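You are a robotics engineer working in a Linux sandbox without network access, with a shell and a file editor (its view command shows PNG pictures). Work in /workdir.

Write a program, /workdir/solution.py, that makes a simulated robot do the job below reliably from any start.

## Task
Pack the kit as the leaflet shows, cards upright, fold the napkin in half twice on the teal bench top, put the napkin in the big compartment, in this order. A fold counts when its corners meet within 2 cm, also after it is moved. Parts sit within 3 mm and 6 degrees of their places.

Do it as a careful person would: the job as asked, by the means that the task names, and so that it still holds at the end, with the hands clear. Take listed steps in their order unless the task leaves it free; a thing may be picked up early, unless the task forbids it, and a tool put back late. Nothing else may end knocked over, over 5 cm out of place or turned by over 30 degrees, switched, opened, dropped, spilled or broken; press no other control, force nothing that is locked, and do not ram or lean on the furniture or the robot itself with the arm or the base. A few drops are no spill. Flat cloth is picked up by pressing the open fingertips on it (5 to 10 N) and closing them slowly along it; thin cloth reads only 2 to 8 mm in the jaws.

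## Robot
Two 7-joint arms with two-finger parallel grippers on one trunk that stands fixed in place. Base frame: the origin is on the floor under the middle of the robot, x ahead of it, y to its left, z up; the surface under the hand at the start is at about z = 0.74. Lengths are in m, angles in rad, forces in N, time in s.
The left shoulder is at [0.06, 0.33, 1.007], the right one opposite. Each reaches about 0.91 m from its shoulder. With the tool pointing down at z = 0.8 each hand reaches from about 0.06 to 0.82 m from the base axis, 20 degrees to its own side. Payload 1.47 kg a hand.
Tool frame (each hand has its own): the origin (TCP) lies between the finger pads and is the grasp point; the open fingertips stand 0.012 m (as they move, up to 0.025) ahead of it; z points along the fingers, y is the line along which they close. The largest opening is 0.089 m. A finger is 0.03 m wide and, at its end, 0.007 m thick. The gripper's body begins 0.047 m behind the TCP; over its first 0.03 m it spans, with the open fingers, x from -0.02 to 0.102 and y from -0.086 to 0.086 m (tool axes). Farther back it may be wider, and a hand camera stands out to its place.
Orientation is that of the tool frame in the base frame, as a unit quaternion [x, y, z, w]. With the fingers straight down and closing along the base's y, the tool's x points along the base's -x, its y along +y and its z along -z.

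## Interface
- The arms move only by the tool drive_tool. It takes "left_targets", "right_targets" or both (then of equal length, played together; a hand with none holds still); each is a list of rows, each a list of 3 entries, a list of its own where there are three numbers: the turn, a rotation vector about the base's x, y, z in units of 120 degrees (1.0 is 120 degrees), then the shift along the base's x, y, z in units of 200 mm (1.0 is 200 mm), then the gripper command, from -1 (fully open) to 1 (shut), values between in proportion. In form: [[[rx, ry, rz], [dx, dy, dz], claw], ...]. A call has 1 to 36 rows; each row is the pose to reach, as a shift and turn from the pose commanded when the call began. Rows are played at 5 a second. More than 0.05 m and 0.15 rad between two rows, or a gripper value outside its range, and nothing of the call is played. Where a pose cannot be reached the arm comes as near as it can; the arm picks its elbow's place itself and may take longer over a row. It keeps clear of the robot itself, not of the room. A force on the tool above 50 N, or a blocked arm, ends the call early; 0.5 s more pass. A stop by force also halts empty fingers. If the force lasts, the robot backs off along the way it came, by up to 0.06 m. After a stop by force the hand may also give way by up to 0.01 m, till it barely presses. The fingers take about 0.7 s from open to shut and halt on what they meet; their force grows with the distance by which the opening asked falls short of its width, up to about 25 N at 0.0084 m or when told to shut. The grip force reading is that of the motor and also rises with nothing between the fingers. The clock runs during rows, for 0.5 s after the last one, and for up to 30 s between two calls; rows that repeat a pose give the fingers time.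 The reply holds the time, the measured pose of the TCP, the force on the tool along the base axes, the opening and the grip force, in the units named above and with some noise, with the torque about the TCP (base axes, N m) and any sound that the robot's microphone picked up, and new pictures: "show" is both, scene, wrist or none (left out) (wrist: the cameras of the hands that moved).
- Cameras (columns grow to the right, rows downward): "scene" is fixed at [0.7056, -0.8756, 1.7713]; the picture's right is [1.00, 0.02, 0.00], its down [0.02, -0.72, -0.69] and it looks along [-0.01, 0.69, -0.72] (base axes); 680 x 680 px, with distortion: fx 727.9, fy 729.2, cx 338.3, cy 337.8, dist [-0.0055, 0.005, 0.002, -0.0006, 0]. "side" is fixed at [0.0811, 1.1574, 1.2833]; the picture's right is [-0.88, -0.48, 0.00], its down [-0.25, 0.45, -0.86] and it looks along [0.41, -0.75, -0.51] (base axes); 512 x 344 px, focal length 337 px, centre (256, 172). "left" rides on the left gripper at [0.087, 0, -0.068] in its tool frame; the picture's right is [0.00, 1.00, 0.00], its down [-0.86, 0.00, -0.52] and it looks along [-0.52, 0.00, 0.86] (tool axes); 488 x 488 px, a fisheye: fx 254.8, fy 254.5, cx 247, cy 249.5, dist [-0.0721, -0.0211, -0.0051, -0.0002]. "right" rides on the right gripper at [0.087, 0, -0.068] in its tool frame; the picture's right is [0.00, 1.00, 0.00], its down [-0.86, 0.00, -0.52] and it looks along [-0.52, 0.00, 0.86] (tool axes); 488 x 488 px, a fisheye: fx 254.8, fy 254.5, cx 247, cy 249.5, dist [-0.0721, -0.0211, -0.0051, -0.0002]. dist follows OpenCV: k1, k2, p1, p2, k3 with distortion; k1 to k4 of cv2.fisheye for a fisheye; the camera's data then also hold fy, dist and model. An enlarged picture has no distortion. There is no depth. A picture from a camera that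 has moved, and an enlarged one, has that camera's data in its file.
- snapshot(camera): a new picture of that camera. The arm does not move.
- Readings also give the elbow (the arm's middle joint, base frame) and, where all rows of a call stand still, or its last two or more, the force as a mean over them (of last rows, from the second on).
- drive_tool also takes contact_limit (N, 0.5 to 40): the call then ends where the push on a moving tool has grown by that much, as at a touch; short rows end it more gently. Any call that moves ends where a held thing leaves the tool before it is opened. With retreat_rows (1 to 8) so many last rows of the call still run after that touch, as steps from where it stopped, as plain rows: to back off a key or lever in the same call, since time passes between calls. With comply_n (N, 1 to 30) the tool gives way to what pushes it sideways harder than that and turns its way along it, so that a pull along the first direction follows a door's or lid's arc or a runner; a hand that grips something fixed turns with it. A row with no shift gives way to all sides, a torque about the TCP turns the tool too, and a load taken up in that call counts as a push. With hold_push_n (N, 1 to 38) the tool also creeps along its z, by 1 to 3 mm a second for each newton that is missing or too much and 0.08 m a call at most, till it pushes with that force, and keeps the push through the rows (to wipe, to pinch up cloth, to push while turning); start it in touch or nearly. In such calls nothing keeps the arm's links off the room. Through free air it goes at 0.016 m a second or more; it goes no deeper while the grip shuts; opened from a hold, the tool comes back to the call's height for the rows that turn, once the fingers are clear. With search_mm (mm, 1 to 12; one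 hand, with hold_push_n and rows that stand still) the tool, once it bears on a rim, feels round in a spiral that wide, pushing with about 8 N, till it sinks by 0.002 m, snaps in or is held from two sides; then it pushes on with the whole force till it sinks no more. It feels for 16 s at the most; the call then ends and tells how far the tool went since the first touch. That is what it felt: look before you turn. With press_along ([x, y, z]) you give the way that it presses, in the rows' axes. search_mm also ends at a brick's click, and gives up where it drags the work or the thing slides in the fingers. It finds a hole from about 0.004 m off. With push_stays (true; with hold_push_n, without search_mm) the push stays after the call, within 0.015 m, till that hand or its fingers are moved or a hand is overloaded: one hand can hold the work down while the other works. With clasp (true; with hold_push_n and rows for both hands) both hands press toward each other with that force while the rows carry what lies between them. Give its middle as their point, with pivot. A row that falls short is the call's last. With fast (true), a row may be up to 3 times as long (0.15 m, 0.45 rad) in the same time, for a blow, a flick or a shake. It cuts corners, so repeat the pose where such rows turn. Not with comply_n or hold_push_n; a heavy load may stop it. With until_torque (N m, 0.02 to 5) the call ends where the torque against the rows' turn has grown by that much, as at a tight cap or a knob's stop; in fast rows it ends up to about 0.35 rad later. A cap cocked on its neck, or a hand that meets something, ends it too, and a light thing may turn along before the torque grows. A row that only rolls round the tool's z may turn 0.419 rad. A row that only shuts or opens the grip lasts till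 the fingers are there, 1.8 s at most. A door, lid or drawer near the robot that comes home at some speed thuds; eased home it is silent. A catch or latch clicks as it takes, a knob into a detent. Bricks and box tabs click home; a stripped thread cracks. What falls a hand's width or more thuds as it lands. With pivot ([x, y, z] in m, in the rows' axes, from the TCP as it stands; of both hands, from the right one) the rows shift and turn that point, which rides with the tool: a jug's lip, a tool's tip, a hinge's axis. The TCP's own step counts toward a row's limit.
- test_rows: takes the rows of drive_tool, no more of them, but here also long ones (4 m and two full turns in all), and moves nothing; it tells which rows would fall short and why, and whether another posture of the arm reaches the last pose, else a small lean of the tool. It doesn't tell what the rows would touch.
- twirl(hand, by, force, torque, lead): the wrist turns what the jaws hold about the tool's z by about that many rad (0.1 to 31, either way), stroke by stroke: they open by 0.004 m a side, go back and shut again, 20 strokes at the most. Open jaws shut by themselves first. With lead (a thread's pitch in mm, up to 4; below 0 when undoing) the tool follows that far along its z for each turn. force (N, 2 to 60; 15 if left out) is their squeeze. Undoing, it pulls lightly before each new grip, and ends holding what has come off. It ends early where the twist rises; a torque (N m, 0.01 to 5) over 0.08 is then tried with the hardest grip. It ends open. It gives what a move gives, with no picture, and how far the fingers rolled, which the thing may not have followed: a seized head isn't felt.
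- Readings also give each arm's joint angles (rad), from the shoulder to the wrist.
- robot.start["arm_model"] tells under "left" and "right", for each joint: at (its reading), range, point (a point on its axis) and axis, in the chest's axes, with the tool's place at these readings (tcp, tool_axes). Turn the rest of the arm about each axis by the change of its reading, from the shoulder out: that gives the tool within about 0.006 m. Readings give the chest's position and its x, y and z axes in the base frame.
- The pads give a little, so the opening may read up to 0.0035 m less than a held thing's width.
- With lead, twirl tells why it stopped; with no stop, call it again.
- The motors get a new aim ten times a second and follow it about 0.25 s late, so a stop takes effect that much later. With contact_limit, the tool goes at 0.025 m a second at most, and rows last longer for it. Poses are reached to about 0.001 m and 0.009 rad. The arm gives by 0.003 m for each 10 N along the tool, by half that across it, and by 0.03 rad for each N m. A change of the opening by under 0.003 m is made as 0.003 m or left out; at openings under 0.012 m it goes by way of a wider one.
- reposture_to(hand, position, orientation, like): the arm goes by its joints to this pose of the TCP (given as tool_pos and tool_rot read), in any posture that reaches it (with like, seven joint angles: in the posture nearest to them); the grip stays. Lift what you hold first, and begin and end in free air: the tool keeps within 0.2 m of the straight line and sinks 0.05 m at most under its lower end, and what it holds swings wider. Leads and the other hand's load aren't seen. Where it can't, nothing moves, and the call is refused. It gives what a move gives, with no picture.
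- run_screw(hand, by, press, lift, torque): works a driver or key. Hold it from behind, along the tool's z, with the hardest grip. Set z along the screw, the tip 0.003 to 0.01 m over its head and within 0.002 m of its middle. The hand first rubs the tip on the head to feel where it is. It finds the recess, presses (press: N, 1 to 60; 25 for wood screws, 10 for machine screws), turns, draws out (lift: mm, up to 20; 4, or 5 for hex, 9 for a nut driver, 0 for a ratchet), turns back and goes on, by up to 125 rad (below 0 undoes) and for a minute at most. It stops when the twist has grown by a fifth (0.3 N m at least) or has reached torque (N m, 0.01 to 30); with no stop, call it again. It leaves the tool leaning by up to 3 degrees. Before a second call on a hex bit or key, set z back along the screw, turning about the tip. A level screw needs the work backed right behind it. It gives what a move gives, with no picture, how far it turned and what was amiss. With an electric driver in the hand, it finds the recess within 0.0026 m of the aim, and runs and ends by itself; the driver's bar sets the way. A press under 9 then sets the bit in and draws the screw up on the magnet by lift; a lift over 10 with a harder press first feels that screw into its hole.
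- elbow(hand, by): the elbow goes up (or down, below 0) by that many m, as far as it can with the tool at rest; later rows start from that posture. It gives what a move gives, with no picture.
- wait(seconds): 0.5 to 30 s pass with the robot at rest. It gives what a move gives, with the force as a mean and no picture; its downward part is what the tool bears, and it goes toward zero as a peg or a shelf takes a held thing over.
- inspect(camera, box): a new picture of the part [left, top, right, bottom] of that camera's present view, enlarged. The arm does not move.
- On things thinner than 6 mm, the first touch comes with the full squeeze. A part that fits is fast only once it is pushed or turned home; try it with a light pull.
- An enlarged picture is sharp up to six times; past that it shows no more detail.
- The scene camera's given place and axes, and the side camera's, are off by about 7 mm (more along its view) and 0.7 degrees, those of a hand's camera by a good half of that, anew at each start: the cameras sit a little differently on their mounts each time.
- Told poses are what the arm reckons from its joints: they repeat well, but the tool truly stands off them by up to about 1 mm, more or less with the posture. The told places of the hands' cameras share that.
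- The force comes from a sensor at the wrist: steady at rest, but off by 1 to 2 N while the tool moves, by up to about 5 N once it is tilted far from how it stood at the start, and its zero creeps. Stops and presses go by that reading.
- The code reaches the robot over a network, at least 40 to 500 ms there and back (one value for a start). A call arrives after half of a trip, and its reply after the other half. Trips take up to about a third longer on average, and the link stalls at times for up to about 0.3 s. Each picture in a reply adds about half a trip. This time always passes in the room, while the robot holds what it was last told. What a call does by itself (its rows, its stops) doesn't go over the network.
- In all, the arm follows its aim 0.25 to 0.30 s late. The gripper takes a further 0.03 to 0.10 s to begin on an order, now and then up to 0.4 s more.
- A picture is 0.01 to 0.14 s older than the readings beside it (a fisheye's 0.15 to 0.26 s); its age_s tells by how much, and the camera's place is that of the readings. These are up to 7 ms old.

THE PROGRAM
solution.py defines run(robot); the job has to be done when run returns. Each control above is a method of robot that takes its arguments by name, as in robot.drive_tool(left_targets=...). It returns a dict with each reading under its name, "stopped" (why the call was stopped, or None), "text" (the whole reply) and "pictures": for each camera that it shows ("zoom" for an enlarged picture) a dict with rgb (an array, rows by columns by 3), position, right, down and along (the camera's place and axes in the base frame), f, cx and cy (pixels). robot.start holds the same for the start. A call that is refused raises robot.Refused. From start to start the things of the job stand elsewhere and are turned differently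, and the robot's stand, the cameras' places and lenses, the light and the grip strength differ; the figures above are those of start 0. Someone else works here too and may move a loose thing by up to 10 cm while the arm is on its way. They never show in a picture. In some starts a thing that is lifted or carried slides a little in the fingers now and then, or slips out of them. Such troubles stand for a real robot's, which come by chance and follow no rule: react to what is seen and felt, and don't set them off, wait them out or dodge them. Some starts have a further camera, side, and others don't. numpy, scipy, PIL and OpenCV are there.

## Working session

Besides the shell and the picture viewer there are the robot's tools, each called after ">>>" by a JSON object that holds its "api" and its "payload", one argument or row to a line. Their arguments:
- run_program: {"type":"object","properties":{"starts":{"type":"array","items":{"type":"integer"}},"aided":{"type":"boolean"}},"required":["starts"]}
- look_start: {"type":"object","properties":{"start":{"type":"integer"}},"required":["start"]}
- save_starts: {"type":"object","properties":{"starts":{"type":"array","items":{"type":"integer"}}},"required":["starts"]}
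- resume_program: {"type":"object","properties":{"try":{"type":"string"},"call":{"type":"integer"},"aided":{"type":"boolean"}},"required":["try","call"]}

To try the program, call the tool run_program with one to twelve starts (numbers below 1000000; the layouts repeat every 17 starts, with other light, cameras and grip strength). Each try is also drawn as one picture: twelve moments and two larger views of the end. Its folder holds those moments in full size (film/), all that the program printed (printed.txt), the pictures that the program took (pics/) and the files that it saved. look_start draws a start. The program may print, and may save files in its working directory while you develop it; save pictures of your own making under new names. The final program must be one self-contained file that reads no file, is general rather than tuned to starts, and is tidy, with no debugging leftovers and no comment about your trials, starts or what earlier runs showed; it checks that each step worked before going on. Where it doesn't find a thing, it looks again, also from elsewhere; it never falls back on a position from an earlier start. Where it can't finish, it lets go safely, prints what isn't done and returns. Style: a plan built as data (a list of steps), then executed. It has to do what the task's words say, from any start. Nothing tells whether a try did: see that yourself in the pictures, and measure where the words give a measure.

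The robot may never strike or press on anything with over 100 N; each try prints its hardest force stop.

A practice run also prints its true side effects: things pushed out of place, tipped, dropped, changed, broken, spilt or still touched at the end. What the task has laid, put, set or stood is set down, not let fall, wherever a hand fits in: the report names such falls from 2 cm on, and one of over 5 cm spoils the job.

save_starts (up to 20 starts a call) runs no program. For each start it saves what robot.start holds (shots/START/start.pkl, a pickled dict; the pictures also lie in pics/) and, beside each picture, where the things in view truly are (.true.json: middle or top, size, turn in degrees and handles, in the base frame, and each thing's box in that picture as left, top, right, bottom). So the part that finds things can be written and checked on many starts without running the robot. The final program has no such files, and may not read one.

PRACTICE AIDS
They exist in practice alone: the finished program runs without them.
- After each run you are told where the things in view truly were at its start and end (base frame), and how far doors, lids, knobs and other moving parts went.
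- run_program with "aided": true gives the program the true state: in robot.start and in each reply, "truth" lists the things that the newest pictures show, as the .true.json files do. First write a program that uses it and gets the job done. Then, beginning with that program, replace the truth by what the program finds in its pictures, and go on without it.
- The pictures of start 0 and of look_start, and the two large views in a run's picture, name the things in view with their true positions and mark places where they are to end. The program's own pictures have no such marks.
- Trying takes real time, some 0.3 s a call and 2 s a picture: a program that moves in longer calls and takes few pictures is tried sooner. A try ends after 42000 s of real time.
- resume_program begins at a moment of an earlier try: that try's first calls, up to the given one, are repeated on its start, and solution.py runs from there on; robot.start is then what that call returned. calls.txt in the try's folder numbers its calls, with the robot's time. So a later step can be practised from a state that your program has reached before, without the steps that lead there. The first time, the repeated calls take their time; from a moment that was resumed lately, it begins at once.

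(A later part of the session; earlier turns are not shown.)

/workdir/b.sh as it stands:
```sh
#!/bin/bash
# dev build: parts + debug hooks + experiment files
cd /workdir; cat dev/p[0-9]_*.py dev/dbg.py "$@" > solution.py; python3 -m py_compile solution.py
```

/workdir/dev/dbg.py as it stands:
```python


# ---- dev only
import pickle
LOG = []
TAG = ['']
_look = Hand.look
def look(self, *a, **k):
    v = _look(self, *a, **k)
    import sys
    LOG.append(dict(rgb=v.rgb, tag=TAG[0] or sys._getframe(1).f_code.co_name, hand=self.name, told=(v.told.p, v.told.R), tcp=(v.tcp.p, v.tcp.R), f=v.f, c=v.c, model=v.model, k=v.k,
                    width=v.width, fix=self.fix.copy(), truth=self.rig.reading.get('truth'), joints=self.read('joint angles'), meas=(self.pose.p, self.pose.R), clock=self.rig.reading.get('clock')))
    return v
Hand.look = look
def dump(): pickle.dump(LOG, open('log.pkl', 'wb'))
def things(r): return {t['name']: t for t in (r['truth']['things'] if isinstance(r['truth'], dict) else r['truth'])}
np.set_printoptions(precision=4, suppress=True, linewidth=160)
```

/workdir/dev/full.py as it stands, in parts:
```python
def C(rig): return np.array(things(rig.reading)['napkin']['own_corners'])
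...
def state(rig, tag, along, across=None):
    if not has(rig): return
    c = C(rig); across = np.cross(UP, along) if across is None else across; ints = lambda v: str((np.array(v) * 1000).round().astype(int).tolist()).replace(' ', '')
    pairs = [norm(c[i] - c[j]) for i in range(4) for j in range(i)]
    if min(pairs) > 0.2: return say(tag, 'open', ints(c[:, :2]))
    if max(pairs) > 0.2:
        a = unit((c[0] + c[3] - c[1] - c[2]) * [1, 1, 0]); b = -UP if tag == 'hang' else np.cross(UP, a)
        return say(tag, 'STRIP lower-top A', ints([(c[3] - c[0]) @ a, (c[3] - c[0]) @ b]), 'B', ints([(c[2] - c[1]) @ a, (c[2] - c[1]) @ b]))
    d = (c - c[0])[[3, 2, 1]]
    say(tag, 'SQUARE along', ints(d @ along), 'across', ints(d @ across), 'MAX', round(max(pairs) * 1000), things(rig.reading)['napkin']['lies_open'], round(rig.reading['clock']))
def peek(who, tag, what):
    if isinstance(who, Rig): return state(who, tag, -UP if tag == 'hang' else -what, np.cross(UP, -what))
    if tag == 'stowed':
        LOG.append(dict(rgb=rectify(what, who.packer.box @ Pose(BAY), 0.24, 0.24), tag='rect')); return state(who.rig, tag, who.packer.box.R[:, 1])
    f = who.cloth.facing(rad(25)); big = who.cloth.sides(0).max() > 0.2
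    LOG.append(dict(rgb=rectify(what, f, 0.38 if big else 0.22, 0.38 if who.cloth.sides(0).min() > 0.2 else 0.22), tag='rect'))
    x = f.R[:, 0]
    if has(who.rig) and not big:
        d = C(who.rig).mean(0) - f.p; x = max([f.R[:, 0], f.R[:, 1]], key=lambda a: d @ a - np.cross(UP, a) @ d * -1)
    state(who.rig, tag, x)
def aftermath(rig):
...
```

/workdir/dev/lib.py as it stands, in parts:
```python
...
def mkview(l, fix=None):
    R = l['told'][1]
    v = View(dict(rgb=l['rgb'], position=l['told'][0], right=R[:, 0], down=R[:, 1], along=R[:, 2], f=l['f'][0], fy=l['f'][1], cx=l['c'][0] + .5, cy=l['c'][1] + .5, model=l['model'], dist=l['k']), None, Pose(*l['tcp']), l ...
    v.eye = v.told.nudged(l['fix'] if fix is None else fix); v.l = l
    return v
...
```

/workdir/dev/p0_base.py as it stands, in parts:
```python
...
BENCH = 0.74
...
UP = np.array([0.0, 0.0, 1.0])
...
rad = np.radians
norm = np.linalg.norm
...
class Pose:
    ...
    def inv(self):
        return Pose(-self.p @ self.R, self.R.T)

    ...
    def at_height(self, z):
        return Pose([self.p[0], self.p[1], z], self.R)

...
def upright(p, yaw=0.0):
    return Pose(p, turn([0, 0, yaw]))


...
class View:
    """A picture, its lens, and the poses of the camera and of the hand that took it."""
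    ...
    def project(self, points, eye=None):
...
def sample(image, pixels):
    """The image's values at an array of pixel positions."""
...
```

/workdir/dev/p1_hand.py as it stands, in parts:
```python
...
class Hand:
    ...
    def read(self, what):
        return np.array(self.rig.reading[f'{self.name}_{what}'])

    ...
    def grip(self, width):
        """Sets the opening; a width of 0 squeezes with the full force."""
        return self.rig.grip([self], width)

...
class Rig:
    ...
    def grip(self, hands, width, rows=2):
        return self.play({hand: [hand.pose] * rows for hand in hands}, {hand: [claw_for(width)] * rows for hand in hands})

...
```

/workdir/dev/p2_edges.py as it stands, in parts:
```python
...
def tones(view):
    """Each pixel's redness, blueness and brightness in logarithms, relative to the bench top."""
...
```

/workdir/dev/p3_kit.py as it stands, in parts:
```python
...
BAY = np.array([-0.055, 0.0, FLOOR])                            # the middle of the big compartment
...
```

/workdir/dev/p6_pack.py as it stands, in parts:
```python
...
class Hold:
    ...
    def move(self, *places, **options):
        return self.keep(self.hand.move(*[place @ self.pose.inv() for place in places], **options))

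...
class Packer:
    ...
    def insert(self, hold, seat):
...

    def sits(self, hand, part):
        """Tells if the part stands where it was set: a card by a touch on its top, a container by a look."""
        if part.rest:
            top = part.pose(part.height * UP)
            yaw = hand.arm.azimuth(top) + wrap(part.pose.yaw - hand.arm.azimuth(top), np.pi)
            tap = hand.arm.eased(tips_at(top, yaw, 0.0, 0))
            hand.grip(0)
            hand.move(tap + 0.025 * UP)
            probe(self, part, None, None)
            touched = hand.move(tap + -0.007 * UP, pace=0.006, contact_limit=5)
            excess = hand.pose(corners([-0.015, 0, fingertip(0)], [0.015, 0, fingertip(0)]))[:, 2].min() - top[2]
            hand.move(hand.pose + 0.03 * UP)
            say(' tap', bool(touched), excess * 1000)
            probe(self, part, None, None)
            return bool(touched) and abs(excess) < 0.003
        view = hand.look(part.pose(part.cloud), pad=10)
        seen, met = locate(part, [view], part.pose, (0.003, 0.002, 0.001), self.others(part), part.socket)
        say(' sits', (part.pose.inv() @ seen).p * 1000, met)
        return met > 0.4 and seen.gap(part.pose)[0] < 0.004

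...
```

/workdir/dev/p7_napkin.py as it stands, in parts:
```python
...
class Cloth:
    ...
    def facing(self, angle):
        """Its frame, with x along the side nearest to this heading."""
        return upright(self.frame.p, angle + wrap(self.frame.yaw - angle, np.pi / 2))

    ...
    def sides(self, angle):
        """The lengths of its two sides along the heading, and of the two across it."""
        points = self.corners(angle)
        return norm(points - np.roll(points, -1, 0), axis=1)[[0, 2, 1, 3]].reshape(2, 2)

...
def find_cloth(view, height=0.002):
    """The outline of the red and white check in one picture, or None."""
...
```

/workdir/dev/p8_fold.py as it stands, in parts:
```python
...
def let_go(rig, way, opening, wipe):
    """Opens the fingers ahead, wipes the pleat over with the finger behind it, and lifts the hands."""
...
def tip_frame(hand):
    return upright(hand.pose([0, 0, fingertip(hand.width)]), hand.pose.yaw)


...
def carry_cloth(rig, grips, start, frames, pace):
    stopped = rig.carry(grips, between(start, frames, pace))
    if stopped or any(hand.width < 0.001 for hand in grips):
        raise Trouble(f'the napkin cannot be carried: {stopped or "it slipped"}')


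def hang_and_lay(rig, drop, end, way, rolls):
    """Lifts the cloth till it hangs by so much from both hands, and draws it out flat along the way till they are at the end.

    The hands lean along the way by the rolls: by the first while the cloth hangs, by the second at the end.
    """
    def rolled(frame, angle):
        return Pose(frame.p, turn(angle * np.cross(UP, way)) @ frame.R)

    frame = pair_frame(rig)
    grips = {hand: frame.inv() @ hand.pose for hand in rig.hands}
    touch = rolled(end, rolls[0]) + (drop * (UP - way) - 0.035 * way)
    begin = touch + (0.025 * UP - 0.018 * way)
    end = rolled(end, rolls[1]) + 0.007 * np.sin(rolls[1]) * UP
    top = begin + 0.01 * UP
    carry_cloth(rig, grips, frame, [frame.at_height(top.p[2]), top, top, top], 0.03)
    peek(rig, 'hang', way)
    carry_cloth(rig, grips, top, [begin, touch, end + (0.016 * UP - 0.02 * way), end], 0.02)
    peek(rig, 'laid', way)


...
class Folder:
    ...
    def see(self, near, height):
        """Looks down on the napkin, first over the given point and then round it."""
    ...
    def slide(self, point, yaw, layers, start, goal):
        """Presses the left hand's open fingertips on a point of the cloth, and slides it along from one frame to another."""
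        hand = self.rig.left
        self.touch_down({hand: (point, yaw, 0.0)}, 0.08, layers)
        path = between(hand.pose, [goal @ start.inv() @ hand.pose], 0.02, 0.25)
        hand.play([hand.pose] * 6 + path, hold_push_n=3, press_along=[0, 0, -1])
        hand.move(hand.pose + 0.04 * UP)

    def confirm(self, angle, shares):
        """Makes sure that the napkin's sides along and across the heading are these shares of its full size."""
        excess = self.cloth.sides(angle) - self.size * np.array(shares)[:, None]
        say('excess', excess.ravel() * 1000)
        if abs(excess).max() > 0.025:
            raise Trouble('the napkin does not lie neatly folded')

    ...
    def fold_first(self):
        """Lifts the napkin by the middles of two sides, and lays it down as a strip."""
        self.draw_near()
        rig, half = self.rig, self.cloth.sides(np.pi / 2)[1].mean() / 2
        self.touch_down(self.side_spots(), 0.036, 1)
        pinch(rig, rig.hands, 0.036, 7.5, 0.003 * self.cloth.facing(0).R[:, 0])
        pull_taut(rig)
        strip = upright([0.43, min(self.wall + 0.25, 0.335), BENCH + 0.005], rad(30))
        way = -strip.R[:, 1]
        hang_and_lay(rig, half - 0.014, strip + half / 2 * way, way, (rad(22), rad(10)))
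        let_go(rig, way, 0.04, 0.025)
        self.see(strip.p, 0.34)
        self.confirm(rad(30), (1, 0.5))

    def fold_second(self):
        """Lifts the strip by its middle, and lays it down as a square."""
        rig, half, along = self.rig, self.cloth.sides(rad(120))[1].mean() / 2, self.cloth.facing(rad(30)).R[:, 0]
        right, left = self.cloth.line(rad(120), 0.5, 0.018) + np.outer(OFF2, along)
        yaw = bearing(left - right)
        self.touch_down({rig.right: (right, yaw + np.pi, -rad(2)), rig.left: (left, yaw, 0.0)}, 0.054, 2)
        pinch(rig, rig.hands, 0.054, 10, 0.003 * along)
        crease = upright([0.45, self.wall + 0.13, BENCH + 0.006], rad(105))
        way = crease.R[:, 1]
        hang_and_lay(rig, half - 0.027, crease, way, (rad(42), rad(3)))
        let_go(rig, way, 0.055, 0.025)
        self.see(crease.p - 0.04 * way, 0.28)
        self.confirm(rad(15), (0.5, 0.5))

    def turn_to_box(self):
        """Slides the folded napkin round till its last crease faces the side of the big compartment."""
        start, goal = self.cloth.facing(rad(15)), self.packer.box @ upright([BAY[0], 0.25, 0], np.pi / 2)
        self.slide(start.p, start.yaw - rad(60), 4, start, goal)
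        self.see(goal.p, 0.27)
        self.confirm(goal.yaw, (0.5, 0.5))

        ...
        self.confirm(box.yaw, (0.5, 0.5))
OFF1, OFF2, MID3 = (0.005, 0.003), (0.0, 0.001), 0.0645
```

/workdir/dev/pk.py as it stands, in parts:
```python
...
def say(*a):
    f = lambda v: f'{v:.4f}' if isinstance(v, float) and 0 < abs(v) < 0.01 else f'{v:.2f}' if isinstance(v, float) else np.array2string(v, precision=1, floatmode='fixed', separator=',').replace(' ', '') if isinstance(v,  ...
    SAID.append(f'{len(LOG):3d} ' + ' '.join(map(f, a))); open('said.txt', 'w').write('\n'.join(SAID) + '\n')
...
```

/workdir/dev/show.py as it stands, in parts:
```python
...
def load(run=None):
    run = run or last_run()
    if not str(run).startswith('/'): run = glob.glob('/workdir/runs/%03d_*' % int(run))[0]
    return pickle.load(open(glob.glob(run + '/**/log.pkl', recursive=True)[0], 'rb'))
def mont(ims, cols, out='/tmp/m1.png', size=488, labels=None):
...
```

>>> {"api": "run_program", "payload": {
  "starts": [34,38],
  "aided": true
}}

```text
start 34: the program ran to its end; ended at 962 s after 584 calls; force stops 0; side effects: none; picture: runs/054_start34/film.png
truly, at the start (base frame, m): gift box middle [0.646, 0.063, 0.758], turned -89.0 degrees; dill seed jar middle [0.852, -0.324, 0.773], turned 113.0 degrees; mustard seed jar middle [0.646, -0.214, 0.773], turned -30.0 degrees; chilli flake jar middle [0.743, -0.319, 0.773], turned -59.0 degrees; peppercorn jar middle [0.513, -0.295, 0.773], turned 111.0 degrees; garlic bulb middle [0.748, -0.182, 0.766], turned 120.0 degrees; salt pot middle [0.579, -0.267, 0.769], turned -10.0 degrees; vinegar bottle middle [0.74, -0.253, 0.793], turned 151.0 degrees; wooden tamper middle [0.379, -0.115, 0.785],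 turned -33.0 degrees; box divider middle [0.63, -0.123, 0.767], turned 0.0 degrees; gift card middle [0.8, -0.122, 0.773], turned 0.0 degrees; kit price ticket middle [0.899, -0.119, 0.769], turned -76.0 degrees; napkin middle [0.617, 0.405, 0.742], its own corners [[0.417, 0.49, 0.741], [0.532, 0.207, 0.741], [0.819, 0.317, 0.741], [0.7, 0.608, 0.741]], 93% lying open; teal bench top top [0.663, 0.19, 0.74], turned -90.0 degrees; big compartment top [0.59, 0.062, 0.746], turned -89.0 degrees; cup tread middle [0.538, -0.71, 0.746], turned -90.0 degrees
truly, at the end (base frame, m): gift box middle [0.646, 0.063, 0.758], turned -89.0 degrees; dill seed jar middle [0.734, 0.144, 0.779], turned 124.0 degrees; mustard seed jar middle [0.734, 0.092, 0.779], turned -48.0 degrees; chilli flake jar middle [0.736, 0.039, 0.779], turned -28.0 degrees; peppercorn jar middle [0.736, -0.016, 0.779], turned 113.0 degrees; garlic bulb middle [0.789, 0.145, 0.772], turned 119.0 degrees; salt pot middle [0.791, 0.093, 0.775], turned -29.0 degrees; vinegar bottle middle [0.791, 0.039, 0.799], turned 142.0 degrees; wooden tamper middle [0.792, -0.015, 0.791], turned 7.0 degrees; box divider middle [0.701, 0.063, 0.769], turned -89.0 degrees; gift card middle [0.474, 0.096, 0.773], turned 91.0 degrees; kit price ticket middle [0.476, 0.001, 0.769], turned -89.0 degrees; napkin middle [0.588, 0.089, 0.756], its own corners [[0.513, 0.13, 0.749], [0.539, 0.162, 0.747], [0.509, 0.153, 0.747], [0.518, 0.14, 0.749]], 17% lying open; teal bench top top [0.663, 0.19, 0.74], turned -90.0 degrees; big compartment top [0.59, 0.062, 0.746], turned -89.0 degrees; cup tread middle [0.538, -0.71, 0.746], turned -90.0 degrees
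TROUBLE put the napkin in the big compartment the napkin does not lie neatly folded
seen STRIP lower-top A [8,-2] B [11,23] | seen SQUARE along [15,16,24] across [-8,4,-22] MAX 33 0.27 892 | seen SQUARE along [14,15,23] across [-9,4,-22] MAX 32 0.27 916 | stowed SQUARE along [10,23,32] across [-5,4,-26] MAX 41 0.17 950

start 38: the program ran to its end; ended at 937 s after 521 calls; force stops 0; side effects: none; picture: runs/054_start38/film.png
truly, at the start (base frame, m): gift box middle [0.631, -0.161, 0.758], turned -90.0 degrees; dill seed jar middle [0.597, -0.43, 0.773], turned 55.0 degrees; mustard seed jar middle [0.303, -0.295, 0.773], turned -2.0 degrees; chilli flake jar middle [0.916, -0.206, 0.773], turned -141.0 degrees; peppercorn jar middle [0.402, -0.322, 0.773], turned 72.0 degrees; garlic bulb middle [0.419, -0.427, 0.766], turned -168.0 degrees; salt pot middle [0.703, -0.442, 0.769], turned 52.0 degrees; vinegar bottle middle [0.656, -0.549, 0.793], turned -92.0 degrees; wooden tamper middle [0.495, -0.56, 0.785], turned 176.0 degrees; box divider middle [0.576, -0.321, 0.767], turned 1.0 degrees; gift card middle [0.746, -0.319, 0.773], turned 1.0 degrees; kit price ticket middle [0.822, -0.39, 0.769], turned -72.0 degrees; napkin middle [0.563, 0.199, 0.742], its own corners [[0.405, 0.349, 0.741], [0.414, 0.043, 0.741], [0.721, 0.045, 0.741], [0.712, 0.36, 0.741]], 92% lying open; teal bench top top [0.613, -0.01, 0.74], turned -90.0 degrees; big compartment top [0.575, -0.161, 0.746], turned -90.0 degrees; pickling kit leaflet middle [0.931, 0.118, 0.873], turned -90.0 degrees
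truly, at the end (base frame, m): gift box middle [0.631, -0.16, 0.758], turned -90.0 degrees; dill seed jar middle [0.72, -0.08, 0.779], turned 85.0 degrees; mustard seed jar middle [0.72, -0.133, 0.779], turned 58.0 degrees; chilli flake jar middle [0.721, -0.186, 0.779], turned -80.0 degrees; peppercorn jar middle [0.721, -0.24, 0.779], turned 57.0 degrees; garlic bulb middle [0.776, -0.081, 0.772], turned -129.0 degrees; salt pot middle [0.775, -0.134, 0.775], turned 82.0 degrees; vinegar bottle middle [0.775, -0.187, 0.799], turned -62.0 degrees; wooden tamper middle [0.777, -0.239, 0.791], turned -114.0 degrees; box divider middle [0.686, -0.16, 0.769], turned 90.0 degrees; gift card middle [0.46, -0.124, 0.773], turned 90.0 degrees; kit price ticket middle [0.459, -0.218, 0.769], turned -90.0 degrees; napkin middle [0.573, -0.158, 0.751], its own corners [[0.493, -0.087, 0.752], [0.504, -0.085, 0.747], [0.507, -0.073, 0.747], [0.496, -0.087, 0.751]], 26% lying open; teal bench top top [0.613, -0.01, 0.74], turned -90.0 degrees; big compartment top [0.575, -0.16, 0.746], turned -90.0 degrees; cup tread middle [0.488, -0.91, 0.746], turned -90.0 degrees
seen STRIP lower-top A [-5,-2] B [-5,-1] | seen SQUARE along [-1,-10,-25] across [-2,-13,-8] MAX 26 0.26 860 | seen SQUARE along [-1,-9,-25] across [-2,-14,-9] MAX 27 0.25 887 | stowed SQUARE along [0,14,2] across [-3,-14,-11] MAX 20 0.26 924
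```

```bash
cd /workdir; for s in 34 38; do grep "true-placed" runs/054_start$s/said.txt | cut -c5-| tr '\n' ';'; echo; grep -A60 "find the napkin" runs/054_start$s/said.txt | grep -v "lies 0 0" | cut -c5-130; done; python3 - <<'E'
import sys; sys.path.insert(0,'dev')
from show import *
ims=[l['rgb'] for s in (34,38) for l in load(f'/workdir/runs/054_start{s}') if l['tag']=='rect']
print(len(ims)); mont(ims,6,size=260)
E
```

```text
  true-placed [-0.3,-0.5,0.0] tilt 0;  true-placed [-0.3,-0.5,0.0] tilt 0;  true-placed [0.1,-0.7,0.0] tilt 1;  true-placed [1.1,0.3,0.0] tilt 4;  true-placed [0.6,-1.9,0.0] tilt 2;  true-placed [1.6,-1.9,0.0] tilt 6;
== find the napkin 700
seen open [[417,490],[532,207],[819,317],[700,608]]
== fold the napkin once 717
seen open [[282,519],[292,206],[600,216],[587,529]]
 stroke [(0.0032, 3.6, 7.5), (0.0028, 4.8, 7.5)] 770.60
pinch [('left', 0.002, 27.9), ('right', 0.0024, 3.8)]
taut 0.29 2.31
hang STRIP lower-top A [8,4] B [9,26]
laid STRIP lower-top A [8,-2] B [12,24]
 UNWIND right True [35.0,-32.0,-59.0,117.0,-29.0,76.0,20.0] [-38.0,-13.0,-1.0,119.0,0.0,69.0,-4.0]
seen STRIP lower-top A [8,-2] B [11,23]
excess [5.3,-1.4,-4.8,10.5]
== fold the napkin again 815
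 stroke [(0.0043, 6.9, 9.7), (0.0024, 27.6, 10.1)] 851.00
pinch [('left', 0.0036, 3.3), ('right', 0.0024, 27.8)]
hang SQUARE along [17,24,34] across [-7,12,-9] MAX 48 0.09 857
laid SQUARE along [15,16,26] across [-8,5,-20] MAX 33 0.24 861
 UNWIND left False [-140.0,42.0,146.0,139.0,-24.0,75.0,123.0] [-140.0,42.0,146.0,139.0,-24.0,75.0,123.0]
 UNWIND left True [-127.0,45.0,140.0,139.0,-33.0,75.0,81.0] [-1.0,-33.0,1.0,142.0,-2.0,65.0,53.0]
seen SQUARE along [15,16,24] across [-8,4,-22] MAX 33 0.27 892
excess [-8.5,-1.8,9.6,-6.4]
== turn the napkin to the box 892
seen SQUARE along [14,15,23] across [-9,4,-22] MAX 32 0.27 916
excess [-8.1,1.1,10.5,-6.0]
== put the napkin in the big compartment 916
 stroke [(0.006, 6.3, 12.4)] 929.50
pinch [('left', 0.0036, 27.5)]
pinched SQUARE along [12,15,24] across [-6,8,-19] MAX 31 0.17 931
landed SQUARE along [10,23,35] across [-4,6,-25] MAX 42 0.15 937
 stroke [(0.0872, 3.5, 7.1)] 942.50
stowed SQUARE along [10,23,32] across [-5,4,-26] MAX 41 0.17 950
excess [0.0,5.0,-65.9,-49.5]
TROUBLE the napkin does not lie neatly folded
  true-placed [1.5,1.0,0.0] tilt 0;  true-placed [0.5,1.0,0.0] tilt 0;  true-placed [2.1,-0.4,0.0] tilt 4;  true-placed [2.1,-0.4,0.0] tilt 4;  true-placed [1.6,1.0,0.0] tilt 0;  true-placed [1.6,1.0,0.0] tilt 0;
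== find the napkin 688
seen open [[405,349],[414,43],[721,45],[712,360]]
== fold the napkin once 705
 stroke [(0.002, 28.5, 6.6), (0.002, 28.0, 7.4)] 736.90
pinch [('left', 0.002, 28.1), ('right', 0.002, 27.6)]
taut 0.28 2.74
hang STRIP lower-top A [-6,2] B [-6,3]
laid STRIP lower-top A [-5,-1] B [-5,-1]
seen STRIP lower-top A [-5,-2] B [-5,-1]
excess [2.0,6.8,-2.3,-4.8]
== fold the napkin again 781
 stroke [(0.0028, 28.0, 11.0), (0.0024, 27.9, 8.9)] 814.60
pinch [('left', 0.0028, 28.0), ('right', 0.0024, 28.4)]
hang SQUARE along [3,23,10] across [-4,-16,-9] MAX 35 0.08 822
laid SQUARE along [0,-19,-34] across [-5,-18,-13] MAX 37 0.23 827
 UNWIND left False [-96.0,30.0,138.0,130.0,-23.0,72.0,157.0] [-96.0,30.0,138.0,130.0,-23.0,72.0,157.0]
 UNWIND left True [-85.0,30.0,130.0,128.0,-30.0,72.0,111.0] [32.0,-18.0,3.0,129.0,-5.0,65.0,89.0]
seen SQUARE along [-1,-10,-25] across [-2,-13,-8] MAX 26 0.26 860
excess [-9.5,-1.8,1.1,5.3]
== turn the napkin to the box 860
seen SQUARE along [-1,-9,-25] across [-2,-14,-9] MAX 27 0.25 887
excess [-7.8,-0.6,-0.5,3.3]
== put the napkin in the big compartment 887
 lies 4 0
 stroke [(0.0043, 27.7, 12.2)] 902.10
pinch [('left', 0.0043, 27.2)]
pinched SQUARE along [-3,-13,-28] across [-2,-13,-8] MAX 29 0.15 904
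landed SQUARE along [-2,13,1] across [-2,-13,-11] MAX 19 0.17 909
 stroke [(0.0864, 3.4, 6.5)] 915.00
stowed SQUARE along [0,14,2] across [-3,-14,-11] MAX 20 0.26 924
excess [-8.7,-8.4,-10.6,3.6]
== take the hands away 924
11
```

View /tmp/m1.png

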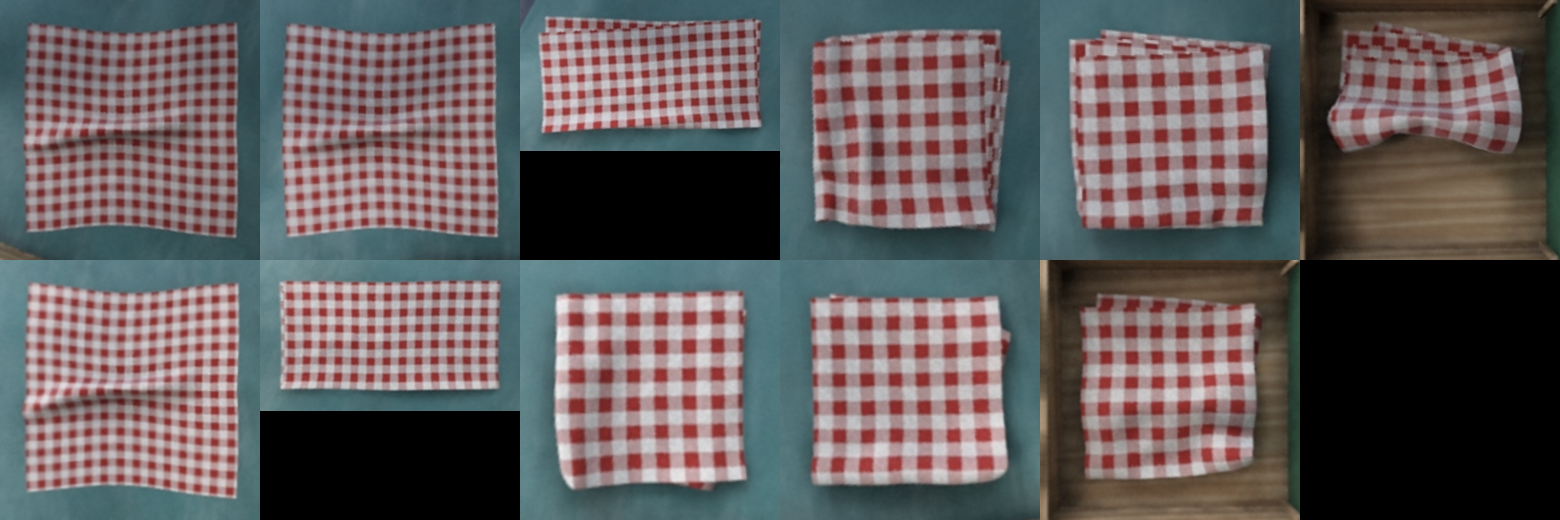

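```bash
cd /workdir; python3 - <<'E'
s=open('dev/p8_fold.py').read()
s=s.replace("def hang_and_lay(rig, drop, end, way, rolls):","def hang_and_lay(rig, drop, end, way, rolls, run_up):")
s=s.replace('''    The hands lean along the way by the rolls: by the first while the cloth hangs, by the second at the end.
''','''    Over the run-up they sink but slowly, so that the hems trail. They lean along the way by the rolls:
    by the first while the cloth hangs, by the second at the end.
''')
a=s.index("    touch = rolled(end"); b=s.index("    peek(rig, 'laid'")
s=s[:a]+'''    low = rolled(end, rolls[0]) + ((drop - 0.01) * (UP - way) - 0.015 * way)
    top = low + (0.045 * UP - run_up * way)
    end = rolled(end, rolls[1]) + 0.007 * np.sin(rolls[1]) * UP
    carry_cloth(rig, grips, frame, [frame.at_height(top.p[2])] + [top] * 6, 0.03)
    peek(rig, 'hang', way)
    carry_cloth(rig, grips, top, [low, end + (0.016 * UP - 0.02 * way), end], 0.02)
'''+s[b:]
s=s.replace("(rad(22), rad(10)))","(rad(22), rad(10)), 0.05)")
s=s.replace('''        crease = upright([0.45, self.wall + 0.13, BENCH + 0.006], rad(105))
        way = crease.R[:, 1]
        hang_and_lay(rig, half - 0.027, crease, way, (rad(42), rad(3)))
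        let_go(rig, way, 0.055, 0.025)
        self.see(crease.p - 0.04 * way, 0.28)
        self.confirm(rad(15), (0.5, 0.5))
''','''        crease = upright([0.505, self.wall + 0.115, BENCH + 0.006], np.pi / 2)
        way = -crease.R[:, 1]
        hang_and_lay(rig, half - 0.027, crease, way, (rad(35), rad(3)), 0.085)
        let_go(rig, way, 0.055, 0.025)
        self.see(crease.p, 0.28)
        self.confirm(0, (0.5, 0.5))
''')
s=s.replace('''self.cloth.facing(rad(15)), self.packer.box @ upright([BAY[0], 0.25, 0], np.pi / 2)
        self.slide(start.p, start.yaw - rad(60), 4, start, goal)''','''self.cloth.facing(0), self.packer.box @ upright([BAY[0], 0.25, 0], -np.pi / 2)
        self.slide(start.p, start.yaw + rad(45), 4, start, goal)''')
s=s.replace("OFF1, OFF2, MID3 = (0.005, 0.003), (0.0, 0.001), 0.0645","OFF1, OFF2, MID3 = (0.0, 0.0), (0.0, 0.001), 0.0645")
open('dev/p8_fold.py','w').write(s)

s=open('dev/p6_pack.py').read()
s=s.replace('''            hand.move(hand.pose + 0.03 * UP)
            say(' tap', bool(touched), excess * 1000)
''','''            hand.move(tap + 0.008 * UP)
            if touched and part.socket < 0.02:
                self.straighten(hand, part, tap)
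            hand.move(hand.pose + 0.04 * UP, pace=0.02)
            say(' tap', bool(touched), excess * 1000)
''')
s=s.replace('''    def sits(self, hand, part):''','''    def straighten(self, hand, part, top):
        """Nudges a card that leans in its slot upright, between fingers that do not quite grip it."""
        hand.grip(0.016)
        hand.move(top + -0.012 * UP, pace=0.01, hold=1)
        self.rig.grip([hand], part.thickness + 0.0025, rows=4)
        hand.grip(0.016)

    def sits(self, hand, part):''')
open('dev/p6_pack.py','w').write(s)

s=open('dev/full.py').read()
s=s.replace("""    if isinstance(who, Rig): return state(who, tag, -UP if tag == 'hang' else -what, np.cross(UP, -what))
""","""    if isinstance(who, Rig):
        if tag in ('landed', 'pinched') or tag == 'hang' and SHOTS: zoom(who, tip_frame(who.left).p - 0.08 * UP * (tag == 'hang'), 0.13)
        return state(who, tag, -UP if tag == 'hang' else -what, np.cross(UP, what))
""")
s=s.replace("""    d = (c - c[0])[[3, 2, 1]]
""","""    d = (c - c[1])[[2, 3, 0]]
""")
s=s.replace("""        d = C(who.rig).mean(0) - f.p; x = max([f.R[:, 0], f.R[:, 1]], key=lambda a: d @ a - np.cross(UP, a) @ d * -1)
    state(who.rig, tag, x)""","""        d = C(who.rig).mean(0) - f.p; x = max([-f.R[:, 0], f.R[:, 1]], key=lambda a: d @ a - np.cross(UP, a) @ d)
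    state(who.rig, tag, x)""")
s=s.replace("across = np.cross(UP, along) if across is None else across; ints","across = -np.cross(UP, along) if across is None else across; ints")
s+='''
SHOTS = True
CAMS = {}
def zoom(rig, point, half=0.16, cam='scene', tag='z'):
    d = rig.robot.snapshot(camera=cam)['pictures'][cam] if cam not in CAMS else CAMS[cam]; CAMS[cam] = d
    v = View(d); px = v.project(np.array(point)); h = half * v.f[0] / norm(np.array(point) - v.eye.p)
    b = np.clip([px - h, px + h], 0, np.array(d['rgb'].shape[1::-1])).ravel().astype(int).tolist()
    try: r = rig.robot.inspect(camera=cam, box=b); LOG.append(dict(rgb=r['pictures']['zoom']['rgb'], tag=tag))
    except rig.robot.Refused: pass
'''
open('dev/full.py','w').write(s)
E
echo "SKIP = ('pack', 'find the parts', 'calibrate the right')" > dev/nap_only.py
./b.sh dev/pk.py dev/full.py dev/nap_only.py
```

```text
(no output)
```

>>> {"api": "run_program", "payload": {
  "starts": [34,38],
  "aided": true
}}

```text
start 34: the program ran to its end; ended at 296 s after 166 calls; force stops 0; side effects: none; picture: runs/055_start34/film.png
truly, at the start (base frame, m): gift box middle [0.646, 0.063, 0.758], turned -89.0 degrees; dill seed jar middle [0.852, -0.324, 0.773], turned 113.0 degrees; mustard seed jar middle [0.646, -0.214, 0.773], turned -30.0 degrees; chilli flake jar middle [0.743, -0.319, 0.773], turned -59.0 degrees; peppercorn jar middle [0.513, -0.295, 0.773], turned 111.0 degrees; garlic bulb middle [0.748, -0.182, 0.766], turned 120.0 degrees; salt pot middle [0.579, -0.267, 0.769], turned -10.0 degrees; vinegar bottle middle [0.74, -0.253, 0.793], turned 151.0 degrees; wooden tamper middle [0.379, -0.115, 0.785], turned -33.0 degrees; box divider middle [0.63,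 -0.123, 0.767], turned 0.0 degrees; gift card middle [0.8, -0.122, 0.773], turned 0.0 degrees; kit price ticket middle [0.899, -0.119, 0.769], turned -76.0 degrees; napkin middle [0.617, 0.405, 0.742], its own corners [[0.417, 0.49, 0.741], [0.532, 0.207, 0.741], [0.819, 0.317, 0.741], [0.7, 0.608, 0.741]], 93% lying open; teal bench top top [0.663, 0.19, 0.74], turned -90.0 degrees; big compartment top [0.59, 0.062, 0.746], turned -89.0 degrees; cup tread middle [0.538, -0.71, 0.746], turned -90.0 degrees
truly, at the end (base frame, m): gift box middle [0.646, 0.063, 0.758], turned -89.0 degrees; dill seed jar middle [0.852, -0.324, 0.773], turned 113.0 degrees; mustard seed jar middle [0.646, -0.214, 0.773], turned -30.0 degrees; chilli flake jar middle [0.743, -0.319, 0.773], turned -59.0 degrees; peppercorn jar middle [0.513, -0.295, 0.773], turned 111.0 degrees; garlic bulb middle [0.748, -0.182, 0.766], turned 120.0 degrees; salt pot middle [0.579, -0.267, 0.769], turned -10.0 degrees; vinegar bottle middle [0.74, -0.253, 0.793], turned 151.0 degrees; wooden tamper middle [0.379, -0.115, 0.785], turned -33.0 degrees; box divider middle [0.63, -0.123, 0.767], turned 0.0 degrees; gift card middle [0.8, -0.122, 0.773], turned 0.0 degrees; kit price ticket middle [0.899, -0.119, 0.769], turned -76.0 degrees; napkin middle [0.593, 0.087, 0.757], its own corners [[0.675, 0.135, 0.747], [0.67, 0.141, 0.749], [0.663, 0.153, 0.748], [0.671, 0.135, 0.748]], 17% lying open; teal bench top top [0.663, 0.19, 0.74], turned -90.0 degrees; big compartment top [0.59, 0.062, 0.746], turned -89.0 degrees; cup tread middle [0.538, -0.71, 0.746], turned -90.0 degrees
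TROUBLE put the napkin in the big compartment the napkin does not lie neatly folded
seen STRIP lower-top A [-7,0] B [-7,-4] | seen SQUARE along [15,-5,-7] across [-11,-1,5] MAX 27 0.28 209 | seen SQUARE along [15,-4,-7] across [-11,0,5] MAX 27 0.27 234 | stowed SQUARE along [12,-6,-6] across [-7,1,5] MAX 22 0.17 283

start 38: the program ran to its end; ended at 316 s after 142 calls; force stops 0; side effects: none; picture: runs/055_start38/film.png
truly, at the start (base frame, m): gift box middle [0.631, -0.161, 0.758], turned -90.0 degrees; dill seed jar middle [0.597, -0.43, 0.773], turned 55.0 degrees; mustard seed jar middle [0.303, -0.295, 0.773], turned -2.0 degrees; chilli flake jar middle [0.916, -0.206, 0.773], turned -141.0 degrees; peppercorn jar middle [0.402, -0.322, 0.773], turned 72.0 degrees; garlic bulb middle [0.419, -0.427, 0.766], turned -168.0 degrees; salt pot middle [0.703, -0.442, 0.769], turned 52.0 degrees; vinegar bottle middle [0.656, -0.549, 0.793], turned -92.0 degrees; wooden tamper middle [0.495, -0.56, 0.785], turned 176.0 degrees; box divider middle [0.576, -0.321, 0.767], turned 1.0 degrees; gift card middle [0.746, -0.319, 0.773], turned 1.0 degrees; kit price ticket middle [0.822, -0.39, 0.769], turned -72.0 degrees; napkin middle [0.563, 0.199, 0.742], its own corners [[0.405, 0.349, 0.741], [0.414, 0.043, 0.741], [0.721, 0.045, 0.741], [0.712, 0.36, 0.741]], 92% lying open; teal bench top top [0.613, -0.01, 0.74], turned -90.0 degrees; big compartment top [0.575, -0.161, 0.746], turned -90.0 degrees; pickling kit leaflet middle [0.931, 0.118, 0.873], turned -90.0 degrees
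truly, at the end (base frame, m): gift box middle [0.631, -0.161, 0.758], turned -90.0 degrees; dill seed jar middle [0.597, -0.43, 0.773], turned 55.0 degrees; mustard seed jar middle [0.303, -0.295, 0.773], turned -2.0 degrees; chilli flake jar middle [0.916, -0.206, 0.773], turned -141.0 degrees; peppercorn jar middle [0.402, -0.322, 0.773], turned 72.0 degrees; garlic bulb middle [0.419, -0.427, 0.766], turned -168.0 degrees; salt pot middle [0.703, -0.442, 0.769], turned 52.0 degrees; vinegar bottle middle [0.656, -0.549, 0.793], turned -92.0 degrees; wooden tamper middle [0.495, -0.56, 0.785], turned 176.0 degrees; box divider middle [0.576, -0.321, 0.767], turned 1.0 degrees; gift card middle [0.746, -0.319, 0.773], turned 1.0 degrees; kit price ticket middle [0.822, -0.39, 0.769], turned -72.0 degrees; napkin middle [0.569, 0.086, 0.742], its own corners [[0.668, 0.128, 0.741], [0.64, 0.17, 0.741], [0.633, 0.182, 0.741], [0.661, 0.135, 0.741]], 29% lying open; teal bench top top [0.613, -0.01, 0.74], turned -90.0 degrees; big compartment top [0.575, -0.161, 0.746], turned -90.0 degrees; cup tread middle [0.488, -0.91, 0.746], turned -90.0 degrees
TROUBLE turn the napkin to the box the napkin does not lie neatly folded
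seen STRIP lower-top A [-4,0] B [-6,-3] | seen SQUARE along [13,-36,-43] across [-8,21,27] MAX 66 0.29 273 | seen SQUARE along [12,-35,-42] across [-7,21,28] MAX 64 0.29 301
```

```bash
cd /workdir; for s in 34 38; do grep -A60 "fold the napkin once" runs/055_start$s/said.txt | grep -v "lies 0 0" | cut -c5-130; done; python3 - <<'E'
import sys; sys.path.insert(0,'dev')
from show import *
ims=[[l['rgb'] for l in load(f'/workdir/runs/055_start{s}') if l['tag'] in('rect','z')] for s in (34,38)]
print([len(i) for i in ims]); mont(ims[0][-6:]+ims[1][-4:],5,size=310)
E
```

```text
== fold the napkin once 43
seen open [[282,519],[293,206],[601,217],[587,530]]
 stroke [(0.002, 27.9, 5.5), (0.002, 27.9, 8.5)] 96.70
pinch [('left', 0.002, 28.5), ('right', 0.002, 28.4)]
taut 0.28 2.85
hang STRIP lower-top A [-8,3] B [-10,-5]
laid STRIP lower-top A [-8,-1] B [-7,-5]
seen STRIP lower-top A [-7,0] B [-7,-4]
excess [5.1,2.5,0.1,-9.0]
== fold the napkin again 135
 stroke [(0.0036, 3.8, 13.3), (0.0036, 4.4, 10.1)] 171.00
pinch [('left', 0.0036, 3.1), ('right', 0.0032, 3.9)]
hang SQUARE along [19,6,5] across [-14,-3,1] MAX 36 0.07 177
laid SQUARE along [15,-4,-6] across [-11,-1,5] MAX 26 0.24 182
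 UNWIND left True [-74.0,12.0,76.0,105.0,-12.0,75.0,95.0] [-6.0,4.0,3.0,105.0,-1.0,75.0,86.0]
seen SQUARE along [15,-5,-7] across [-11,-1,5] MAX 27 0.28 209
excess [-0.5,11.2,-3.6,-11.7]
== turn the napkin to the box 209
seen SQUARE along [15,-4,-7] across [-11,0,5] MAX 27 0.27 234
excess [3.6,16.1,-7.3,-13.3]
== put the napkin in the big compartment 234
 stroke [(0.0071, 10.2, 11.6)] 247.50
pinch [('left', 0.0071, 10.0)]
 stroke [(0.0868, 3.1, 7.6)] 255.30
 stroke [(0.0048, 27.8, 13.2)] 262.50
pinch [('left', 0.0048, 28.1)]
pinched SQUARE along [11,-10,-11] across [-4,6,11] MAX 27 0.17 264
landed SQUARE along [13,-5,-4] across [-6,1,5] MAX 20 0.15 270
 stroke [(0.0868, 3.1, 6.6)] 275.50
stowed SQUARE along [12,-6,-6] across [-7,1,5] MAX 22 0.17 283
excess [-1.3,-14.8,-46.2,-46.1]
TROUBLE the napkin does not lie neatly folded
== fold the napkin once 50
 stroke [(0.002, 28.7, 9.2), (0.0024, 3.6, 5.9)] 85.50
pinch [('left', 0.002, 28.2), ('right', 0.0024, 2.8)]
taut 0.28 2.60
hang STRIP lower-top A [-6,3] B [-8,-1]
laid STRIP lower-top A [-6,0] B [-6,-2]
seen STRIP lower-top A [-4,0] B [-6,-3]
excess [5.0,7.8,-2.2,-4.1]
== fold the napkin again 130
 stroke [(0.0104, 25.4, 10.1), (0.0056, 4.2, 10.5)] 168.30
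pinch [('left', 0.0104, 24.3), ('right', 0.0028, 27.8)]
 stroke [(0.0547, 1.5, 7.2), (0.0547, 1.0, 6.8)] 177.00
 stroke [(0.0032, 6.8, 9.1), (0.0108, 25.2, 10.4)] 190.40
pinch [('left', 0.0032, 7.1), ('right', 0.0108, 25.2)]
 stroke [(0.0545, 1.0, 6.9), (0.0545, 1.3, 6.7)] 198.10
 stroke [(0.0112, 27.7, 11.7), (0.0043, 2.5, 8.9)] 210.80
pinch [('left', 0.0108, 28.2), ('right', 0.0028, 28.2)]
 stroke [(0.054, 1.2, 6.7), (0.0545, 0.5, 7.1)] 219.60
 stroke [(0.006, 6.1, 9.1), (0.0052, 4.2, 9.2)] 232.20
pinch [('left', 0.0028, 27.8), ('right', 0.0048, 3.9)]
hang SQUARE along [16,-15,-20] across [-12,13,21] MAX 52 0.07 239
laid SQUARE along [11,-34,-41] across [-8,26,32] MAX 66 0.27 244
 UNWIND left True [-38.0,5.0,69.0,108.0,-9.0,70.0,84.0] [20.0,1.0,9.0,108.0,-5.0,69.0,80.0]
seen SQUARE along [13,-36,-43] across [-8,21,27] MAX 66 0.29 273
excess [-3.0,22.7,2.8,-4.4]
== turn the napkin to the box 273
seen SQUARE along [12,-35,-42] across [-7,21,28] MAX 64 0.29 301
excess [-0.2,26.3,2.3,-5.9]
TROUBLE the napkin does not lie neatly folded
[10, 6]
```

View /tmp/m1.png

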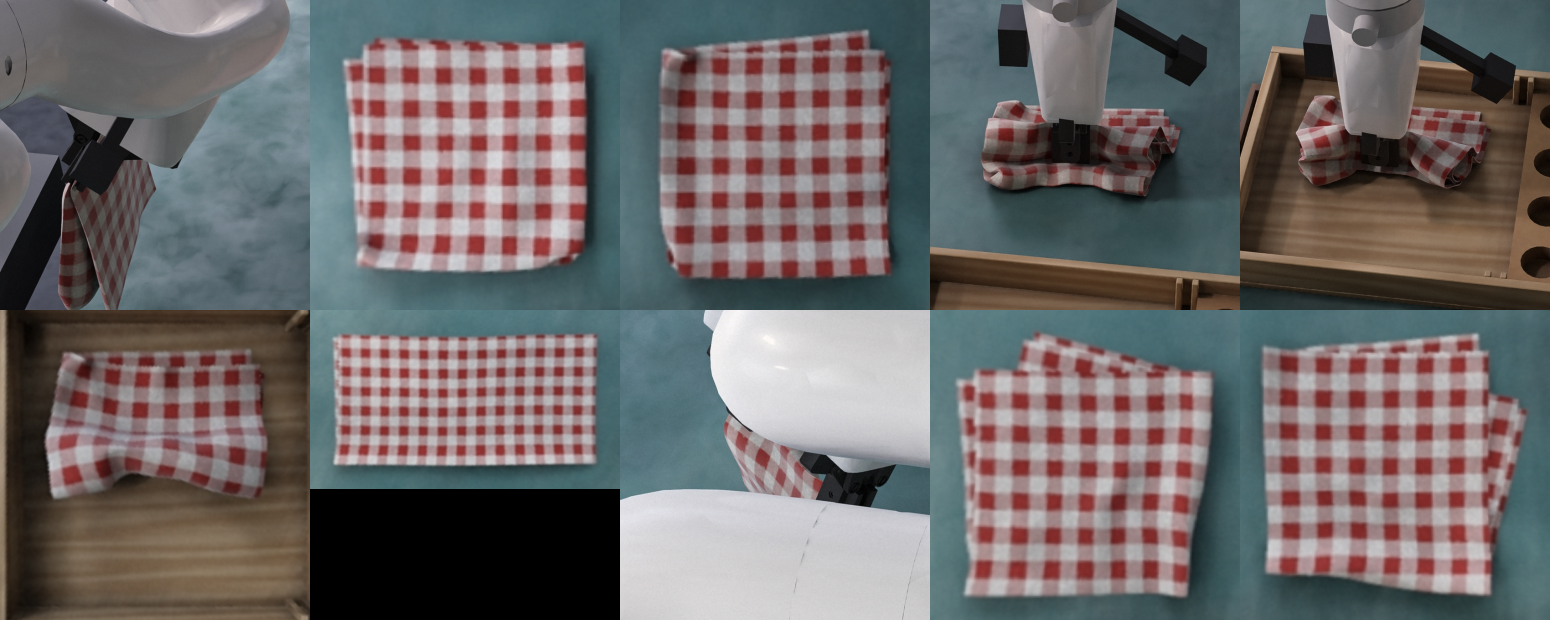

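```bash
cd /workdir
cat dev/mkresume.py; grep -n "snapshot" runs/055_start38/calls.txt | tr '\n' ' '; grep fix runs/055_start3?/said.txt; python3 - <<'E'
import sys; sys.path.insert(0,'dev')
from lib import *
import lib; lib.say=lambda *a:None
for run in ('055_start34','055_start38','054_start38'):
  L=load('/workdir/runs/'+run)
  for i,l in enumerate(L):
    if l['tag']!='see': continue
    v=mkview(l); c=find_cloth(v)
    if not c: continue
    s=c.sides(rad(30))
    if s[0].mean()<0.25: continue
    T={t['name']:t for t in (l['truth']['things'] if isinstance(l['truth'],dict) else l['truth'])}; C=np.array(T['napkin']['own_corners'])
    f=c.facing(rad(20)); tone=tones(v)[...,0]; xs=np.arange(-0.17,0.17,0.0005)
    out=[]
    for y in ((-0.13,0.13) if s[1].mean()>0.25 else (-0.055,0.055)):
        ys=y+np.arange(-0.012,0.0125,0.001)
        P=f(np.stack([*np.meshgrid(xs,ys),np.full((len(ys),len(xs)),0.002)],-1))
        prof=sample(tone,v.project(P)).mean(0); m=abs(xs)<0.14
        per=np.arange(0.022,0.027,0.00002); a=np.array([((prof[m]-prof[m].mean())*np.hanning(m.sum())*np.exp(-2j*np.pi*xs[m]/p)).sum() for p in per]); k=abs(a).argmax()
        out.append((round(per[k]*1000,2), round(-np.angle(a[k])/2/np.pi*per[k]*1000,1)))
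    loc=f.inv()(C)*1000
    print(run,i,(s*1000).round().ravel(),'period, red centre',[tuple(map(float,o)) for o in out],'true mids c0c1',((loc[0]+loc[1])/2)[0].round(1),'c2c3',((loc[2]+loc[3])/2)[0].round(1),'c1c2',((loc[1]+loc[2])/2)[0].round(1),'c0c3',((loc[0]+loc[3])/2)[0].round(1))
E
```

```text
# writes dev/res.py: what a resumed dev run needs from the start reply (arm model, camera data)
import sys, pickle, numpy as np
s = pickle.load(open(f'/workdir/shots/{sys.argv[1]}/start.pkl', 'rb'))
def plain(x):
    if isinstance(x, dict): return {k: plain(v) for k, v in x.items() if k not in ('rgb', 'text')}
    return x.tolist() if isinstance(x, np.ndarray) else x
s = plain(s); s['pictures'] = {k: dict(s['pictures'][k], rgb=None) for k in ('left', 'right')}
open('/workdir/dev/res.py', 'w').write(f'''
START0 = {s!r}
def resumed(robot):
    now = dict(robot.start); robot.start = START0; rig = Rig(robot); rig.note(now)
    for h in rig.hands:
        h.lens.rgb = np.zeros((488, 488, 3), np.uint8); h.claw = claw_for(h.width) if h.width > 0.012 else 1.0
    return rig
''')
9:9 18.8 s snapshot 28:28 49.9 s snapshot 41:41 74.2 s snapshot 52:52 101.8 s snapshot 68:68 130.0 s snapshot 81:81 154.7 s snapshot 119:119 273.5 s snapshot 125:125 282.2 s snapshot 134:134 301.7 s snapshot 136:136 305.4 s snapshot runs/055_start34/said.txt:  7 fix [[-0.237, -3.941, 1.474, -7.54, -3.189, 0.234], [0.0, 0.0, 0.0, 0.0, 0.0, 0.0]] [0.6457, 0.0632, 0.74] 0.0156
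runs/055_start38/said.txt:  7 fix [[-1.741, 1.401, 7.24, -0.744, -2.987, 2.355], [0.0, 0.0, 0.0, 0.0, 0.0, 0.0]] [0.6311, -0.1603, 0.74] 0.0049
055_start34 7 [305. 302. 310. 305.] period, red centre [(23.0, 8.0), (22.96, 10.5)] true mids c0c1 -151.3 c2c3 155.6 c1c2 1.1 c0c3 3.1
055_start34 10 [308. 302. 310. 311.] period, red centre [(23.06, 9.5), (22.86, 8.4)] true mids c0c1 -151.4 c2c3 155.3 c1c2 2.5 c0c3 1.4
055_start34 14 [320. 317. 157. 148.] period, red centre [(23.84, -4.5), (23.68, -3.2)] true mids c0c1 2.0 c2c3 -5.1 c1c2 -160.2 c0c3 157.2
055_start38 7 [305. 303. 314. 303.] period, red centre [(23.0, 8.1), (23.0, 10.9)] true mids c0c1 -151.6 c2c3 155.4 c1c2 0.8 c0c3 3.0
055_start38 11 [320. 323. 155. 154.] period, red centre [(23.82, -4.8), (23.8, -3.2)] true mids c0c1 1.9 c2c3 -3.5 c1c2 -159.9 c0c3 158.3
054_start38 69 [306. 304. 313. 302.] period, red centre [(23.0, 8.3), (23.0, -11.2)] true mids c0c1 -151.1 c2c3 155.9 c1c2 0.8 c0c3 3.9
054_start38 72 [317. 322. 155. 153.] period, red centre [(23.6, -5.6), (23.7, -3.8)] true mids c0c1 1.4 c2c3 -3.8 c1c2 -160.3 c0c3 157.9
```

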